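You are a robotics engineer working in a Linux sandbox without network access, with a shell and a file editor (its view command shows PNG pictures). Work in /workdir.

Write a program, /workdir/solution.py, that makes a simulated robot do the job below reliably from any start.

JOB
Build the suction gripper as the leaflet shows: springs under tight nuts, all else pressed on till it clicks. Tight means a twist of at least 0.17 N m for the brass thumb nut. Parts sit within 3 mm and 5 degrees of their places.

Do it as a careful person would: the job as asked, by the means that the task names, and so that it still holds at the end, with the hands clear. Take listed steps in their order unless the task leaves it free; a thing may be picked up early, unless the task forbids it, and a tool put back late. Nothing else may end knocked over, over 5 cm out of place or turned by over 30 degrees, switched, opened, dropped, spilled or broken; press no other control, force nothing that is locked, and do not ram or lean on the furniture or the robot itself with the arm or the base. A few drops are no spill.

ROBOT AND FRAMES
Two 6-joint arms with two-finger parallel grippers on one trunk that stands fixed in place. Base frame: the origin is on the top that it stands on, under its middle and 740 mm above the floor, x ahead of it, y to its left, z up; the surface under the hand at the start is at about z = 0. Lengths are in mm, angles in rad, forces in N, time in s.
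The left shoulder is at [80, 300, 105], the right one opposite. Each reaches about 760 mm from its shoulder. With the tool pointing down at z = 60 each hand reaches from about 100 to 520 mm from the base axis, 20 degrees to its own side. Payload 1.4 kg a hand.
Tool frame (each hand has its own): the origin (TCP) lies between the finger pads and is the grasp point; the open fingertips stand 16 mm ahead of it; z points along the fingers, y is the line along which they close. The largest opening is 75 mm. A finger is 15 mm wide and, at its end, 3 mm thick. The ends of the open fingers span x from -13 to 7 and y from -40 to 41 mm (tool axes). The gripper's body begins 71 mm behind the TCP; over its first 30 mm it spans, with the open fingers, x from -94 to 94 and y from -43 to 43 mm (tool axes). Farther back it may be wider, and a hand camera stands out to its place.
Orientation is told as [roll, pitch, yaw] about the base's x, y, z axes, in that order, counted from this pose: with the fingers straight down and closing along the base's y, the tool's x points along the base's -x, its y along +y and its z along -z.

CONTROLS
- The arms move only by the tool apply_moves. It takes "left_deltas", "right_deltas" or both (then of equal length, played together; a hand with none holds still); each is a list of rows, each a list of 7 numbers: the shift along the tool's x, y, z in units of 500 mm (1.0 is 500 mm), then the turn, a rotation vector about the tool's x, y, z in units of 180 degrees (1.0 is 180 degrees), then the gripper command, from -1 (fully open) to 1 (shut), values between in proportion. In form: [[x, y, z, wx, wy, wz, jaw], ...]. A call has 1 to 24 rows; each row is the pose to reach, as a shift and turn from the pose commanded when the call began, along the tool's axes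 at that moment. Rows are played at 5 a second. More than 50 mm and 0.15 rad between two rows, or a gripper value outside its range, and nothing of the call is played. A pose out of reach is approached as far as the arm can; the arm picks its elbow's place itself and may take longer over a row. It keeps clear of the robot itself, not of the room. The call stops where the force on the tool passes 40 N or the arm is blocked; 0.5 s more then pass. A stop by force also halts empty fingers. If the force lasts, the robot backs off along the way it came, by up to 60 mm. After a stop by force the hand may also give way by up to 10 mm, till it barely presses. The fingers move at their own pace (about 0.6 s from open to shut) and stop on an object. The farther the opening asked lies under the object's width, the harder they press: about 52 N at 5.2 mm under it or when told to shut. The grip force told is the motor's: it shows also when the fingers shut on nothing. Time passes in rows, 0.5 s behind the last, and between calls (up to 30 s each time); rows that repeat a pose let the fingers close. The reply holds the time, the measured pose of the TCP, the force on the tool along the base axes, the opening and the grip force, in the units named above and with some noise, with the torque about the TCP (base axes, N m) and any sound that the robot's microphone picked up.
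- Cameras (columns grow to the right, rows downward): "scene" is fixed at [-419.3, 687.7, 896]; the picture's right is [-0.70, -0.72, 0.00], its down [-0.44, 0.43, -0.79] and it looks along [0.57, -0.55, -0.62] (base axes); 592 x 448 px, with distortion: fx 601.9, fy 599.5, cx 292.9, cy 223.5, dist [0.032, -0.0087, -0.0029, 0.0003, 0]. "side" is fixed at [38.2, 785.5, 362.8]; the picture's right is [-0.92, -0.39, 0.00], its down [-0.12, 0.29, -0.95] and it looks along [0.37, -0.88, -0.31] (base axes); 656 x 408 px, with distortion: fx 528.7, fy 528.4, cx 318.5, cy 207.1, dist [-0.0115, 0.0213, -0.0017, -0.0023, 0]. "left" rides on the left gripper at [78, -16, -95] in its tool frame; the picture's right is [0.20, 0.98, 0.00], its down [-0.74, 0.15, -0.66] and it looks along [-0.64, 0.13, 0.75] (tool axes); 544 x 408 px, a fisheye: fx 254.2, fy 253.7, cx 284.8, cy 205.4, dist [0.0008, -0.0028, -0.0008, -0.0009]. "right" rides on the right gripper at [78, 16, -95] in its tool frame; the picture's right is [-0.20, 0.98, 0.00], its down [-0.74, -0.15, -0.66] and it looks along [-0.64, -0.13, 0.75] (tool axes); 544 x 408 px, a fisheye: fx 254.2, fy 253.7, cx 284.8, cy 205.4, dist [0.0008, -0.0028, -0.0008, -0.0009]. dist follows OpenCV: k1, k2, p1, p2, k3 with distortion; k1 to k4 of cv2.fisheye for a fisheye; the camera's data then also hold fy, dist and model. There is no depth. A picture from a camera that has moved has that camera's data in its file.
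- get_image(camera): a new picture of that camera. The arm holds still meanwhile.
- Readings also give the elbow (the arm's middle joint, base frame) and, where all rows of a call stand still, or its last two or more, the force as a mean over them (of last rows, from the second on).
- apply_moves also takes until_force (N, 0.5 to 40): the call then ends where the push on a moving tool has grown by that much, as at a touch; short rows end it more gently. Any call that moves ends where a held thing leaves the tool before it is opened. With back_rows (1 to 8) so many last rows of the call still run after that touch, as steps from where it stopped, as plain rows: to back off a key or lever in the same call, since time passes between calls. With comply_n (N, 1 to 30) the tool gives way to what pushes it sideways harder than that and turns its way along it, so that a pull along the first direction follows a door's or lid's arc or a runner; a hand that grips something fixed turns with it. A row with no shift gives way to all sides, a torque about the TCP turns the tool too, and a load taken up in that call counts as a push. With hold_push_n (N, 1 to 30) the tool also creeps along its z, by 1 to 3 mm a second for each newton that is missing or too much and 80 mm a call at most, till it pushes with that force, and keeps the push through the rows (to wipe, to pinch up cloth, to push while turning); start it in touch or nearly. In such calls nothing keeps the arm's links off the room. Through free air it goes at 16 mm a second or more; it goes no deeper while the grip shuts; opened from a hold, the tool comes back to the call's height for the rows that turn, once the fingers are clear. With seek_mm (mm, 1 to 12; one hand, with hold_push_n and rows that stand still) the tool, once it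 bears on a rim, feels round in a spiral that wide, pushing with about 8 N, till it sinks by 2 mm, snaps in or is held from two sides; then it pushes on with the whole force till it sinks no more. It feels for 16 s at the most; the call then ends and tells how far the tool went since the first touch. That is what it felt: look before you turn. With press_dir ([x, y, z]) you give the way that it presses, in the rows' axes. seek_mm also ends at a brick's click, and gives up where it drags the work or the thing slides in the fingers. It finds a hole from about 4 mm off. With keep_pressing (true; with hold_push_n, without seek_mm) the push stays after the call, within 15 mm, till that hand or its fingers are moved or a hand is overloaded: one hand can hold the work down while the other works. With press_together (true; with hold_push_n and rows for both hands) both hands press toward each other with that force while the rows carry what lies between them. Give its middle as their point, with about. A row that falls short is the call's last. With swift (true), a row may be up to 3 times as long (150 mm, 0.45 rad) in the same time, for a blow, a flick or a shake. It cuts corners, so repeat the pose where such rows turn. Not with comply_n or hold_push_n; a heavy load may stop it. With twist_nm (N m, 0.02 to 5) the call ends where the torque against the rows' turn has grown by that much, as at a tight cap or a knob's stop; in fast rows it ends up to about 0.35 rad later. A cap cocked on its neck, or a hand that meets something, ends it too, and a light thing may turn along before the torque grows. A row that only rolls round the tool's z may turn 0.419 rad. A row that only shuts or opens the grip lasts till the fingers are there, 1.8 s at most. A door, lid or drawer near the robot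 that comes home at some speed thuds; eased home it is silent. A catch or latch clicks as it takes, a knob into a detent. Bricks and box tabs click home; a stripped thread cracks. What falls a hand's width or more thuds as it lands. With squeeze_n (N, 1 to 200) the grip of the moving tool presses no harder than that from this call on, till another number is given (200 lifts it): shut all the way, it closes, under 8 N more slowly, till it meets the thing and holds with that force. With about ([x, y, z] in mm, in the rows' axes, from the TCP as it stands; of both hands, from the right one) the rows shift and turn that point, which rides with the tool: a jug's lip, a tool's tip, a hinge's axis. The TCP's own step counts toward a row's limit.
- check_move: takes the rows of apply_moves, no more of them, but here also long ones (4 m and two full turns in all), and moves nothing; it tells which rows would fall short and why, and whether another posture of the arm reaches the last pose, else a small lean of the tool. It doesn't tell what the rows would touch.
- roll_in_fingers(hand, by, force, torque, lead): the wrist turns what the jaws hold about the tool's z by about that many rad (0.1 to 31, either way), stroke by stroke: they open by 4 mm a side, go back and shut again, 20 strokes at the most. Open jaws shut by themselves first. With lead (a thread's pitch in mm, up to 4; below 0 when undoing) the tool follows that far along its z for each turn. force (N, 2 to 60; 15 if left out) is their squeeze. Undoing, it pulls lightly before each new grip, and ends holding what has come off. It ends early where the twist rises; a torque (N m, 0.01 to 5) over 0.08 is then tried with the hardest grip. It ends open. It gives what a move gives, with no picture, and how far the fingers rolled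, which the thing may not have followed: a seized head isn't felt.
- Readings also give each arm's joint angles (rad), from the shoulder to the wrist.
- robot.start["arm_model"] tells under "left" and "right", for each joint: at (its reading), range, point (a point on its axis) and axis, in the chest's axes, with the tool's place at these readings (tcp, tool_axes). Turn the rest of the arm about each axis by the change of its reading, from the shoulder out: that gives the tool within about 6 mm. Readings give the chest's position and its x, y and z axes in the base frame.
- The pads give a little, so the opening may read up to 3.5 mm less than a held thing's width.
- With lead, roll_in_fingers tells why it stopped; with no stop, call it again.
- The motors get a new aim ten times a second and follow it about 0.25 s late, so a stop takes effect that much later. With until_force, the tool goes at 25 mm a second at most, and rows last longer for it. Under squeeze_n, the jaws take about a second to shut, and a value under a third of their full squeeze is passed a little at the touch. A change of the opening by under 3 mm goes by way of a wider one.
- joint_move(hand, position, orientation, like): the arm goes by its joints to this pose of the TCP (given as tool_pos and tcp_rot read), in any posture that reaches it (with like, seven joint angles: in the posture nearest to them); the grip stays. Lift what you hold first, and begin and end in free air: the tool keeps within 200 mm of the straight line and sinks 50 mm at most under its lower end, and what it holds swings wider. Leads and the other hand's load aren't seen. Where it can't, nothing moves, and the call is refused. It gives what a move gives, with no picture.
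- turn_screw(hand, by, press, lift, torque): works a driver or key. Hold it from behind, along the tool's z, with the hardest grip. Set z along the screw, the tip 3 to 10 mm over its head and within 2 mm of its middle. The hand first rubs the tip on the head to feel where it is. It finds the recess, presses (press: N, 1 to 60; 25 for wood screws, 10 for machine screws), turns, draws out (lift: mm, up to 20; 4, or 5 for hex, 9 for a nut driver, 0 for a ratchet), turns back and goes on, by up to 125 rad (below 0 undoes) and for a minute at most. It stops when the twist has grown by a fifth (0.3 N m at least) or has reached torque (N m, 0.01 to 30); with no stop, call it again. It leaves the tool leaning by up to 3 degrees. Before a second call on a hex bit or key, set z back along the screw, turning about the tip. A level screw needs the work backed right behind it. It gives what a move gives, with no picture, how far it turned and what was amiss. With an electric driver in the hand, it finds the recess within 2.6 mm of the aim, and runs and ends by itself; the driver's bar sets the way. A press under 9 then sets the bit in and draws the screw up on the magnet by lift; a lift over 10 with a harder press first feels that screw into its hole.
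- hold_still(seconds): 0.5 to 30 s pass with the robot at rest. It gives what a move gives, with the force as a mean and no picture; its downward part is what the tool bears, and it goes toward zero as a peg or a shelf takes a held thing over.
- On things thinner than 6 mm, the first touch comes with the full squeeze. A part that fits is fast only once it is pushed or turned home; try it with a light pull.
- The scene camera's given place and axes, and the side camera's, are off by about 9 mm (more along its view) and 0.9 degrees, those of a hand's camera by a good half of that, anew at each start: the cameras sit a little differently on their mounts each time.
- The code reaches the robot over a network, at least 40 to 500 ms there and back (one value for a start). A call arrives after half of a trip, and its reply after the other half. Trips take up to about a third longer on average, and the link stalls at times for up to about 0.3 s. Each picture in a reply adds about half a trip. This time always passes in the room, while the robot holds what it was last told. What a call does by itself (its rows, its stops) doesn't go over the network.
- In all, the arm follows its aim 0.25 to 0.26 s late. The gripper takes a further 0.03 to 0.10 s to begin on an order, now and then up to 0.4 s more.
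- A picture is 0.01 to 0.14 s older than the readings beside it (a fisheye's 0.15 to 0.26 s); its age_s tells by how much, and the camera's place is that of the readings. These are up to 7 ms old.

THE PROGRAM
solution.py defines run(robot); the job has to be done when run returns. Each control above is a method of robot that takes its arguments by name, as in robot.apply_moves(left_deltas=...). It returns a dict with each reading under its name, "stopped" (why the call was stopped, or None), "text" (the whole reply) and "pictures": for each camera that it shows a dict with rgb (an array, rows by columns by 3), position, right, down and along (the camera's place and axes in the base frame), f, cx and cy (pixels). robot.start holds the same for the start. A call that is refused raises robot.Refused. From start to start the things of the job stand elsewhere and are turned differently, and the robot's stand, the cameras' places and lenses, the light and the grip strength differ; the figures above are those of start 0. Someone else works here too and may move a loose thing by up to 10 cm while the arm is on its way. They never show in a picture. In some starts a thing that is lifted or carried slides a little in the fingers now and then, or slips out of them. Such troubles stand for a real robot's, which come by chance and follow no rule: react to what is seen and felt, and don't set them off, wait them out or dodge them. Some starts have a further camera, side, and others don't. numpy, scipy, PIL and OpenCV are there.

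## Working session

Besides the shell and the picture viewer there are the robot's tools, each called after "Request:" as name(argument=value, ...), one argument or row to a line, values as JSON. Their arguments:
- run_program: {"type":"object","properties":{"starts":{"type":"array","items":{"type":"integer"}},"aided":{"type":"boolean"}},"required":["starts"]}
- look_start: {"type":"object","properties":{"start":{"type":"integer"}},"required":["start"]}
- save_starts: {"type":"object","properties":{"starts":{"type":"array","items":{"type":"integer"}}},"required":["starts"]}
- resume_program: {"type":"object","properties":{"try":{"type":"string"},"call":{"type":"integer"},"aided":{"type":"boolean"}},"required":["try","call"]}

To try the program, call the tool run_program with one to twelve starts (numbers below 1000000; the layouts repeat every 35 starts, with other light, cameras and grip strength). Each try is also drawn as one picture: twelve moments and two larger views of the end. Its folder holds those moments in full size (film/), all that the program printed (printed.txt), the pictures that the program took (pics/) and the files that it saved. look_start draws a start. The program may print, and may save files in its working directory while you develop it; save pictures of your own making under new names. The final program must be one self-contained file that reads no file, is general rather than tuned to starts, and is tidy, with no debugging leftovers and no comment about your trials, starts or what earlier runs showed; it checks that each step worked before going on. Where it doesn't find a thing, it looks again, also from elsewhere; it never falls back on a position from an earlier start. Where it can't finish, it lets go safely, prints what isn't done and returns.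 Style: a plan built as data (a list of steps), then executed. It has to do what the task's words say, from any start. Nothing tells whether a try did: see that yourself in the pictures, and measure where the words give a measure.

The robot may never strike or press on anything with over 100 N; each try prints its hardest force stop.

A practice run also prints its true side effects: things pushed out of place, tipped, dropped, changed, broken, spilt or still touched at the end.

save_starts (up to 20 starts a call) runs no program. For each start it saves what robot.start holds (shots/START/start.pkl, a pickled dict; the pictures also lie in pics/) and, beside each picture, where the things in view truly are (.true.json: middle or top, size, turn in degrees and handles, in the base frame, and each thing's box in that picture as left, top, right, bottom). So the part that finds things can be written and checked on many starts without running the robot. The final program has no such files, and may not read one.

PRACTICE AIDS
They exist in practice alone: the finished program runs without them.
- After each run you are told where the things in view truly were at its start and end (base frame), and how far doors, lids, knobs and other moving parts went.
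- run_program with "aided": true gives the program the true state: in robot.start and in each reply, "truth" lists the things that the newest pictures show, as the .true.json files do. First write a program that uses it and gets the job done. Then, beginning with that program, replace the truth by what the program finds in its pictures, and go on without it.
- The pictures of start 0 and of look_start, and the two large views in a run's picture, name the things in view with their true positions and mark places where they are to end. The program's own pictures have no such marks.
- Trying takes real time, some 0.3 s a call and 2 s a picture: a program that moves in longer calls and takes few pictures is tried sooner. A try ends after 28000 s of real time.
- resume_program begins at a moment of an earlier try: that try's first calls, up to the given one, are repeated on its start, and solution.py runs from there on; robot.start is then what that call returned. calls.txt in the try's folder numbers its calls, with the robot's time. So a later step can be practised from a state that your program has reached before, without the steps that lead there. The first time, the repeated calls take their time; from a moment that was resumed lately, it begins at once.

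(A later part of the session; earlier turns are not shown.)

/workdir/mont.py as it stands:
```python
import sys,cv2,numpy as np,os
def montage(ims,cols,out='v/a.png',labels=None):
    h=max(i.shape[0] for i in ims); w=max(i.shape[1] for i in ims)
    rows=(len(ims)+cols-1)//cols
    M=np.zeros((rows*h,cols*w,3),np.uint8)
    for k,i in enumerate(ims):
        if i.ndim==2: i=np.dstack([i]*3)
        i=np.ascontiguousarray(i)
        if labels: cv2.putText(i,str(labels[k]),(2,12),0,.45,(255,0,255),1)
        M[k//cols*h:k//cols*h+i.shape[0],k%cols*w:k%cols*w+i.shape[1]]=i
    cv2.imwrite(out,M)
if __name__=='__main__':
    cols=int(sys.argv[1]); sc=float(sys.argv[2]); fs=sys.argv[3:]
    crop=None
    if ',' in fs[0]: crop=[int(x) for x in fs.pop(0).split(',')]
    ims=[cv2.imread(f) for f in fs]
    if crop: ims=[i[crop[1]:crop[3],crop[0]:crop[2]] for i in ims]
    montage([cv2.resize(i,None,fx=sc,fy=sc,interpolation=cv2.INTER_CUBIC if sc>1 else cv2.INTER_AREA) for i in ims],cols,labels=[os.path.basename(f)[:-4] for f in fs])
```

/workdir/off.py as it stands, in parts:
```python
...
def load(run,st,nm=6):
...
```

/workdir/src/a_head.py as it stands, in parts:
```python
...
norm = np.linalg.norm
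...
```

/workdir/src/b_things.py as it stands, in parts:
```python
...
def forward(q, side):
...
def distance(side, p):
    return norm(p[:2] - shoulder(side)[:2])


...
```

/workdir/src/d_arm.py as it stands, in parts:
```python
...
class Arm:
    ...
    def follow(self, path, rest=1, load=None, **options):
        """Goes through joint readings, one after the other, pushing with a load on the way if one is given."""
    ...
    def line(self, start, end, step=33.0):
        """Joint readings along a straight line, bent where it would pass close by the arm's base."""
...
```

```bash
cd /workdir && sed -n '420,640p' runs/012_start0/out.txt | grep -v 'settle\|^look\|>> pick\|set_op' | cut -c1-150 | sed 's/ M \[.*\]//'
```

```text
   follow2 r 493.1 p [ 378.8 -137.7  124.3] lag [  9 -33  14 -26  16 -11] F [3.1 1.3 1.5] gap 15.7 23.2  
   follow3 r 499.8 p [ 377.4 -136.1  123.7] lag [ -4  23  15 -20 -15   7] F [ 0.1 -0.6  1.8] gap 15.7 22.9  
   push10 r 502.5 p [ 376.1 -137.6  119.8] lag [-2 18  8 -5 -6  2] F [ 0.1 -0.6 -0.1] gap 15.7 23.4  
push 5 from (array([-2.2 , -0.04]),) off [-3.8  -1.81 46.81]
>> lower spring at (45, -85) on the plate 2.0 319s cpu 13
   follow4 r 504.0 p [ 376.8 -136.9  109.8] lag [ -6 -28  24 -29 -19   1] F [1.  1.3 1.4] gap 15.7 23.5  
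   follow6 r 505.9 p [ 376.3 -137.3   73.6] lag [ -5 -29  15 -18 -16   1] F [2.2 1.8 0.6] gap 15.7 23.1  
   releas1 r 506.8 p [ 376.4 -137.    73.1] lag [-2 -2 -1  1 -2 -2] F [ 0.2 -0.2 -0.4] gap 15.7 23.5  
   follow6 r 509.9 p [ 376.2 -136.9  137.7] lag [ -5  20 -21  18  -2  -9] F [-2.4 -0.6 -1. ] gap 30.6 0.1  
inspect spring (array([ 0.49, -1.43]), np.float64(0.5857142857142857), np.float64(1.0)) true-est [0.08 0.82 0.  ] tilt 0 yaw -44.0
>> do spring at (-45, -85) on the plate 325s cpu 13
carry left spring [465.79 187.66   0.  ] cost 1.3 lean 0.40 36 [ 292.1  -134.83   50.  ] True
   follow15 r 514.9 p [ 251.5 -461.8  175.7] lag [ -8  14 -13 -21  10 -11] F [-1.1  1.6 -0.6] gap 30.6 0.0  
   follow21 l 520.4 p [459.8 196.4  74.5] lag [  5   8  14 -23 -16  -9] F [0.6 0.9 1.1] gap 35.9 0.1  
   follow3 l 522.0 p [460.9 195.6  46.8] lag [  7  17  20 -28 -17  -8] F [-0.4 -0.4  1.4] gap 35.9 0.0  
   follow4 l 523.5 p [460.6 195.3  23.6] lag [  8  18  21 -30 -15  15] F [0.2 0.2 1.4] gap 35.9 0.0  
grip spring [ 2.16 -0.   24.51] tilt 0.1 true-est [-0.04 -0.23  2.08] tilt 1 yaw 146.0 None
   follow5 l 528.4 p [461.3 193.4  45.3] lag [  5 -37 -20  26 -14  13] F [ 0.4  0.8 -0.5] gap 16.5 22.0  
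>> slip_over spring at (-45, -85) on the plate 336s cpu 14
   follow22 l 533.5 p [ 281.9 -128.5  129.9] lag [ -1 -35   5 -22  16  12] F [ 1.8 -2.7  0.5] gap 16.5 22.2  
grip spring [ 2.16 -0.   24.51] tilt 1.7 true-est [ 0.7  -0.87  3.12] tilt 2 yaw 133.0 None
   follow3 l 535.1 p [ 285.3 -128.8  123.5] lag [-10 -33  14 -24  16 -15] F [ 2.7 -3.   2.5] gap 16.5 21.8  
   follow3 l 538.5 p [ 289.4 -127.9  119. ] lag [  4 -29  15 -24   8 -13] F [ 1.3 -3.1  1.1] gap 16.5 22.7  
   push10 l 541.2 p [ 289.2 -127.1  115.4] lag [ 2 15 32 14  2 -1] F [ 0.3 -0.1  5.7] gap 16.5 22.4  
push 5 from (array([0.78, 0.4 ]),) off [ 0.5   1.3  41.85]
>> lower spring at (-45, -85) on the plate 2.0 346s cpu 14
   follow2 l 542.3 p [ 288.8 -126.6  114.8] lag [  2 -13  16 -19   2  -3] F [ 0.9 -2.7  2.1] gap 16.5 22.4  
   push10 l 545.0 p [ 288.6 -126.8  114.6] lag [ 1 41 -2 41  0  1] F [-0.3  2.2  2.3] gap 16.5 22.4  
push 5 from () off [ 0.2   1.22 41.21]
   push10 l 547.7 p [ 288.5 -127.1  114.8] lag [ 1 34 16 28  1  2] F [-0.2  1.9  3.3] gap 16.5 22.1  
push 5 from () off [-0.01  1.01 41.35]
   push10 l 550.4 p [ 289.5 -126.6  114.8] lag [ 3 33 18 26  1  2] F [-1.6  1.1  3.4] gap 16.5 22.0  
push 5 from () off [ 0.95  1.54 41.34]
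   push10 l 553.1 p [ 289.5 -126.6  114.8] lag [ 3 32 19 26  1  1] F [-1.1  1.5  4.7] gap 16.5 22.5  
push 5 from () off [ 0.99  1.51 41.34]
TROUBLE the spring stuck on its stud
   releas1 l 553.9 p [ 289.6 -126.7  115.2] lag [ 1  2  0  2  0 -1] F [-0.3 -0.3  1.4] gap 16.5 22.9  
   follow3 l 556.5 p [ 289.7 -130.   160. ] lag [  0  23 -14  27  -1   0] F [-1.1  3.  -1. ] gap 31.0 0.1  
>> do spring at (45, 85) on the plate 356s cpu 14
carry left spring [465.45 189.35   0.  ] cost 0.3 lean 0.20 36 [382.04  34.88  50.  ] True
   follow18 l 561.6 p [462.3 197.8  75.7] lag [  2 -32  17 -25 -14 -10] F [ 1.6 -0.1  0.2] gap 36.3 0.0  
TROUBLE the spring is no longer where it was seen
   releas1 l 562.9 p [462.6 197.7  76.3] lag [ 0 -2  2 -2 -2  1] F [ 0.1 -0.4 -0.3] gap 36.3 0.0  
   follow3 l 565.6 p [463.  198.1 116.9] lag [  1  31 -41  36  -2   0] F [-2.8  0.9 -0.6] gap 51.2 0.1  
>> do spring at (-45, 85) on the plate 363s cpu 15
carry left spring [468.75 151.43  -0.  ] cost 0.1 lean 0.10 36 [292.02  35.19  50.  ] True
   follow17 l 570.1 p [465.2 153.5  79.8] lag [  5 -26  25 -28  14  11] F [ 3.3 -0.4  0.5] gap 36.5 0.1  
   follow3 l 571.8 p [463.9 153.8  41.2] lag [  9 -40  25 -30  15  11] F [ 3.  -1.   0.3] gap 36.5 0.0  
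   follow3 l 574.2 p [463.8 152.3  19.7] lag [  7 -24   3 -17  10 -15] F [ 1.5 -0.4  0.8] gap 36.5 0.0  
grip spring [-0.67  0.   21.79] tilt 0.0 true-est [ 0.57 -1.58 -0.3 ] tilt 0 yaw 6.0 None
   follow4 l 581.1 p [468.6 151.5  51.2] lag [  5 -34  -4  13  11  15] F [-0.8 -0.5 -0.6] gap 16.1 22.7  
>> slip_over spring at (-45, 85) on the plate 372s cpu 16
   follow16 l 585.1 p [285.8  36.2 132.1] lag [ -1 -36  12 -22 -10 -11] F [ 1.9 -1.5 -0.7] gap 15.9 22.3  
grip spring [-0.67  0.   21.79] tilt 1.3 true-est [ 0.11 -0.51 -0.2 ] tilt 1 yaw -23.0 None
   follow3 l 586.7 p [289.4  39.  123.4] lag [ -3 -32  12 -23  -9  -9] F [ 2.2 -1.8  0.9] gap 15.9 22.9  
   follow3 l 589.1 p [289.   38.6 120.1] lag [  4 -27   7 -19  15 -10] F [ 1.3 -1.4  1.2] gap 15.9 22.4  
   push10 l 591.8 p [290.2  36.  116.9] lag [ 1 17  9  5  4  0] F [-0.6  0.   0.6] gap 15.9 22.4  
push 5 from (array([-1.13,  1.13]),) off [ 0.21 -1.67 45.38]
>> lower spring at (-45, 85) on the plate 2.0 380s cpu 16
   follow3 l 593.1 p [289.6  38.1 109.7] lag [  2  17  19 -26  18  15] F [-0.4 -0.2  0.1] gap 15.9 22.2  
   follow7 l 595.2 p [289.9  38.2  72.7] lag [  5  21  12 -17  15  11] F [-0.6 -0.4  0.9] gap 15.9 22.6  
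   releas1 l 596.1 p [289.7  37.8  72.4] lag [ 1  0  1 -1  1  1] F [ 0.4 -0.6 -0.7] gap 15.9 22.2  
   follow6 l 599.2 p [290.8  37.3 137.4] lag [ -3  17 -18  19   1 -14] F [-1.   1.8 -0.2] gap 31.0 0.1  
inspect spring (array([ 0.43, -0.63]), np.float64(0.6805555555555556), np.float64(1.0)) true-est [0.91 0.06 0.  ] tilt 0 yaw -23.0
>> do brass thumb nut at (45, -85) on the plate 385s cpu 16
carry right brass thumb nut [201.88 -19.26   0.  ] cost 0.0 lean 0.10 45 [ 381.58 -134.93   76.  ] True
   follow19 l 605.9 p [250.9 459.9 175.4] lag [-11  15 -16 -26   8   4] F [-1.9 -0.7 -1.8] gap 31.0 0.1  
   follow21 r 612.5 p [198.8 -24.2  76.6] lag [  4  18   5 -16  18  12] F [ 0.3 -0.1 -0.1] gap 44.7 0.0  
   follow3 r 614.2 p [197.6 -26.5  33. ] lag [  2  17   6 -20  18  10] F [0.  0.  1.4] gap 44.7 0.1  
   follow3 r 616.5 p [199.1 -26.5  17.8] lag [ -4  14   9 -15 -17   6] F [-0.3  0.6  0. ] gap 44.7 0.0  
grip brass thumb nut [-0.26 -0.   21.23] tilt 0.2 true-est [-1.1   0.21  0.09] tilt 0 yaw 36.0 None
   follow4 r 623.8 p [200.5 -23.9  47.9] lag [  0 -23 -25  19 -11 -11] F [ 0.1 -0.3 -1.5] gap 23.4 51.8  
>> slip_over brass thumb nut at (45, -85) on the plate 400s cpu 17
   follow17 r 627.9 p [ 378.4 -137.7  131.9] lag [ -4 -37  15 -21 -20 -13] F [ 1.6  1.7 -0.1] gap 23.4 51.5  
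grip brass thumb nut [-0.26 -0.   21.23] tilt 1.2 true-est [ 0.1  -0.08  0.21] tilt 1 yaw 11.0 None
   follow2 r 629.3 p [ 379.2 -136.1  125.3] lag [  4 -32  19 -25 -18   8] F [2.4 0.7 2.2] gap 23.4 51.7  
   follow3 r 630.6 p [ 378.9 -136.2  118.7] lag [  7 -31  11 -19  13  -8] F [3.2 1.7 0.1] gap 23.4 52.3  
   push10 r 633.3 p [ 378.3 -136.   115.1] lag [ 1 18  6  3  4  3] F [0.6 0.3 2.7] gap 23.4 51.8  
push 5 from (array([-0.26,  0.06]),) off [-0.97  0.16 17.99]
>> lower brass thumb nut at (45, -85) on the plate 7.5 408s cpu 17
   follow3 r 634.6 p [ 378.1 -136.8  114.8] lag [  3 -11  28 -31  17  11] F [1.5 0.5 3.9] gap 23.4 51.9  
   push10 r 637.3 p [ 378.2 -136.1  114.8] lag [ 1 34  0  7  4 -4] F [-0.2 -1.9  3.7] gap 23.4 52.1  
push 5 from () off [-0.81  0.22 17.77]
   push10 r 640.0 p [ 378.6 -137.3  114.6] lag [ 2 35  1  8  1 -6] F [-1.2 -0.8  3.4] gap 23.4 52.5  
push 5 from () off [-0.35 -1.01 17.6 ]
   push10 r 642.6 p [ 378.4 -137.   114.6] lag [ 2 35  1  7  0 -8] F [-1.8 -1.3  3.9] gap 23.4 51.6  
push 5 from () off [-0.57 -0.71 17.6 ]
   push10 r 645.3 p [ 378.2 -136.5  114.9] lag [ 1 33  4  5  0 -6] F [-0.9 -0.9  3.4] gap 23.4 52.0  
push 5 from () off [-0.76 -0.3  17.82]
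TROUBLE the brass thumb nut stuck on its stud
   releas1 r 646.2 p [ 378.5 -136.9  115.3] lag [ 1  2  1  0  1 -1] F [1.1 1.  2.8] gap 23.4 51.9  
   follow3 r 648.8 p [ 380.1 -136.5  156.9] lag [  3  17 -13  18   1   1] F [-1.1 -1.6 -0.7] gap 38.3 0.2  
>> do brass thumb nut at (-45, -85) on the plate 420s cpu 17
carry right brass thumb nut [202.76 -21.07   0.  ] cost 0.0 lean 0.10 45 [ 291.63 -134.74   76.  ] True
   follow15 r 653.6 p [199.4 -23.4  75.9] lag [  3   9  13 -12  15  12] F [-0.1  0.9  1.9] gap 45.2 0.2  
TROUBLE the brass thumb nut is no longer where it was seen
   releas1 r 654.9 p [199.4 -22.5  75.6] lag [1 0 0 0 2 1] F [ 0.2  0.2 -0.5] gap 45.2 0.1  
   follow3 r 657.4 p [200.1 -20.9 114. ] lag [ -4 -27 -21  24   3 -10] F [-0.2  0.1 -1.1] gap 60.0 0.1  
>> do brass thumb nut at (45, 85) on the plate 427s cpu 18
carry left brass thumb nut [362.4  249.06  -0.  ] cost 0.1 lean 0.20 45 [382.04  35.15  76.  ] True
   follow20 r 664.4 p [ 249.1 -461.5  173.9] lag [-10  21 -31 -13   1 -16] F [-0.9  0.9 -0.7] gap 60.0 0.1  
   follow15 l 668.2 p [354.8 249.4  78.4] lag [ -1  19  12 -25 -15  -8] F [-0.8 -0.2  0.1] gap 44.7 0.0  
   follow3 l 669.9 p [355.5 247.6  33.9] lag [  6  16  12 -25 -13  15] F [0.4 0.5 0.8] gap 44.7 0.1  
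   follow3 l 672.2 p [356.9 247.   20.5] lag [  9  22  13 -26  17  10] F [0.6 0.6 0.9] gap 44.7 0.0  
grip brass thumb nut [-1.   -0.   20.42] tilt 0.0 true-est [-1.93 -0.68  0.1 ] tilt 0 yaw -115.0 None
   follow5 l 677.5 p [359.2 246.6  47.1] lag [  5 -30 -20  21  10  11] F [-0.5 -0.2 -1.7] gap 23.4 52.5  
>> slip_over brass thumb nut at (45, 85) on the plate 439s cpu 19
   follow17 l 681.8 p [374.2  37.6 132.8] lag [  1  20  -1 -13 -12 -11] F [0.2 0.5 0.1] gap 23.4 51.9  
grip brass thumb nut [-1.   -0.   20.42] tilt 0.6 true-est [-0.59  0.06  1.15] tilt 1 yaw -145.0 None
   follow3 l 683.4 p [376.2  38.5 123.7] lag [ -5 -28  20 -29 -11  -9] F [ 0.5 -1.9  0.3] gap 23.4 52.4  
   follow3 l 688.2 p [376.9  40.1 121.3] lag [ -8 -23  28 -36  -5  12] F [ 1.3 -1.4  2.6] gap 23.4 52.5  
   push10 l 690.9 p [376.2  39.6 121.3] lag [-3 20 24 -5 -1 -1] F [ 1.5 -0.7  9.5] gap 23.4 51.6  
push 5 from (array([-1.31,  1.74]),) off [-1.97  1.19 25.51]
   follow2 l 692.0 p [379.6  37.5 127.1] lag [ -2  24 -21  23   1 -12] F [-2.3  1.4 -2.1] gap 23.4 51.9  
   follow3 l 694.4 p [376.7  39.8 121.3] lag [  5 -18  22 -31  14   6] F [ 1.6 -1.   3.3] gap 23.4 52.1  
   push10 l 697.0 p [376.2  39.7 121.6] lag [ 2 23 20 -2  1 -6] F [ 0.4 -1.3  8.1] gap 23.4 52.0  
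push 5 from (array([-1.51,  1.51]),) off [-1.93  1.32 25.83]
   follow2 l 698.1 p [379.5  38.8 124.5] lag [  3  23 -24  21   2  -8] F [-2.2  1.2 -1.9] gap 23.4 51.6  
   follow3 l 702.7 p [377.5  39.2 117.5] lag [  8 -23  15 -22   0  13] F [ 2.  -0.8  0.7] gap 23.4 52.0  
   push10 l 705.5 p [377.2  38.2 113.5] lag [ 0 10 24 -3 -1 -4] F [ 0.7 -1.4  5.7] gap 23.4 51.7  
push 5 from (array([-0.73,  0.92]),) off [-1.08 -0.05 17.65]
>> lower brass thumb nut at (45, 85) on the plate 7.5 460s cpu 19
   follow3 l 706.8 p [377.   38.5 113. ] lag [  1 -17  37 -33  -1 -16] F [ 1.3 -2.   5.2] gap 23.4 51.7  
   push10 l 709.5 p [378.2  39.5 113.3] lag [ 1 33  5  8 -2 -3] F [ 0.  -0.8  5.5] gap 23.4 51.4  
push 5 from () off [ 0.19  1.09 17.56]
   push10 l 712.1 p [378.8  37.  107.1] lag [ 0 19  5 17  2 -1] F [-1.3  0.7  0.1] gap 23.4 51.8  
push 5 from () off [ 0.57 -1.4  11.33]
   follow2 l 713.2 p [379.   38.3 102.3] lag [  1 -24  19 -21  17  -2] F [ 1.9 -2.1  0.5] gap 23.4 52.3  
   releas1 l 714.1 p [378.9  37.8 102.4] lag [ 0  0 -2  1  1  0] F [-1.   0.2 -1.5] gap 23.4 52.3  
>> screw brass thumb nut at (45, 85) on the plate 467s cpu 19
   follow26 l 722.9 p [378.4  33.4  96.3] lag [  5  29  -1 -12  20  11] F [ 0.  -0.7  0.4] gap 45.2 0.2  
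   follow16 l 726.7 p [382.2  37.2  88.4] lag [  4 -30  23  12 -12 -15] F [ 2.7 -0.9  0.6] gap 24.1 29.1  
   follow13 l 730.3 p [379.3  31.6  89.5] lag [ -6 -37  15  21  16  28] F [ 2.4 -1.9  0.1] gap 44.7 0.1  
   follow16 l 734.2 p [383.5  38.6  86.4] lag [  5 -32  17  19 -19 -20] F [ 1.9 -0.7  1.6] gap 23.1 29.9  
   follow13 l 737.7 p [378.2  31.4  89.7] lag [ -8 -37  15  19  16  32] F [ 2.4 -1.4  0.5] gap 45.1 0.1  
   follow16 l 741.6 p [384.4  39.   86.5] lag [  6 -31  16  22 -22 -20] F [ 3.2 -0.7  0.8] gap 23.1 28.6  
   follow13 l 745.1 p [378.3  32.1  90.7] lag [ -6 -31   9  22  16  33] F [ 2.7 -1.3  0.5] gap 45.3 0.0  
   follow16 l 749.0 p [384.1  38.4  88.8] lag [  6 -26  17  20 -18 -16] F [ 1.9 -0.5  1.2] gap 23.8 30.2  
   follow13 l 752.5 p [378.7  31.8  89.8] lag [ -5 -37  16  19  18  35] F [ 2.2 -1.3 -0.3] gap 44.6 0.1  
   follow16 l 756.3 p [383.7  38.3  84.9] lag [  4 -37  18  19 -21 -19] F [1.9 0.2 0.4] gap 23.3 30.3  
   follow13 l 759.8 p [378.2  32.   89.6] lag [ -5 -34  10  22  20  36] F [ 2.5 -0.9  0.5] gap 44.8 0.1  
   follow16 l 763.7 p [383.4  38.   87.8] lag [  5 -27  15  21 -17 -13] F [ 2.7  0.5 -0.3] gap 23.9 30.5  
   follow13 l 767.2 p [379.2  32.3  90.9] lag [ -4 -35  17  18  19  35] F [ 2.1 -1.9  1.2] gap 45.1 0.0  
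   follow16 l 771.1 p [382.6  37.1  87.6] lag [  4 -27  14  21 -14 -15] F [ 1.2 -0.6  0.8] gap 23.9 29.9  
   follow13 l 774.6 p [379.   31.7  90.9] lag [ -5 -32  12  23  17  35] F [ 2.4 -1.4 -0.6] gap 44.5 0.1  
   follow16 l 778.5 p [383.8  38.3  89.4] lag [  4 -27  20  16 -21 -15] F [ 1.7 -0.3  0.7] gap 23.6 30.5  
   follow13 l 782.0 p [378.8  31.8  89. ] lag [ -7 -35  10  24  14  30] F [ 2.1 -3.  -0.1] gap 44.5 0.1  
   follow16 l 785.9 p [384.   38.2  87.8] lag [  6 -26  13  25 -19 -19] F [2.3 0.2 1.3] gap 23.7 30.6  
   follow13 l 789.3 p [378.9  32.3  90.3] lag [ -5 -32  10  23  16  31] F [ 3.2 -1.7  0.6] gap 44.5 0.1  
   follow16 l 793.2 p [383.2  37.6  87.6] lag [  5 -29  16  21 -14 -17] F [ 2.2 -0.4  1. ] gap 24.2 29.8  
   follow13 l 796.7 p [378.4  31.7  91.1] lag [ -6 -32  13  21  18  35] F [ 3.4 -2.1  0.1] gap 45.4 0.1  
   follow16 l 800.6 p [384.4  38.8  89. ] lag [  8 -23  13  30 -16 -48] F [ 2.1 -2.3  1.8] gap 24.5 29.7  
   releas1 l 802.0 p [385.6  38.4  88.6] lag [ 3 -2  0  3 -2 13] F [0.  0.7 0.6] gap 45.1 0.1  
   follow5 l 805.0 p [384.3  40.5 132. ] lag [  6 -23  -1 -13  13  11] F [ 1.6 -1.9  0.9] gap 60.3 0.1  
```

```bash
cd /workdir && cat > t20.py <<'EOF'
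from off import *
import re
M=pickle.load(open('runs/012_start0/moves.pkl','rb'))
L=[l for l in open('runs/012_start0/out.txt') if l.startswith('   ')]
print(len(M),len(L))
ims=[]
for side in(1,-1):
  for j in range(6):
    im=np.full((300,210,3),255,np.uint8)
    for y in range(-50,51,10): cv2.line(im,(0,150-3*y),(210,150-3*y),(200,200,200) if y else (0,0,0))
    for m,l in zip(M,L):
        g=re.match(r'\s+follow(\d+)',l)
        if m['side']==side and g and int(g[1])>=3 and norm(m['F'])<4.5:
            r=distance(side,forward(m['q'],side)[0])
            cv2.circle(im,(int((r-150)/2),int(150-3000*(m['aim']-m['q'])[j])),2,(0,0,255) if int(g[1])>8 else (255,0,0),-1)
    ims.append(im)
montage(ims,6)
EOF
timeout 100 python3 t20.py
```

```text
601 601
```

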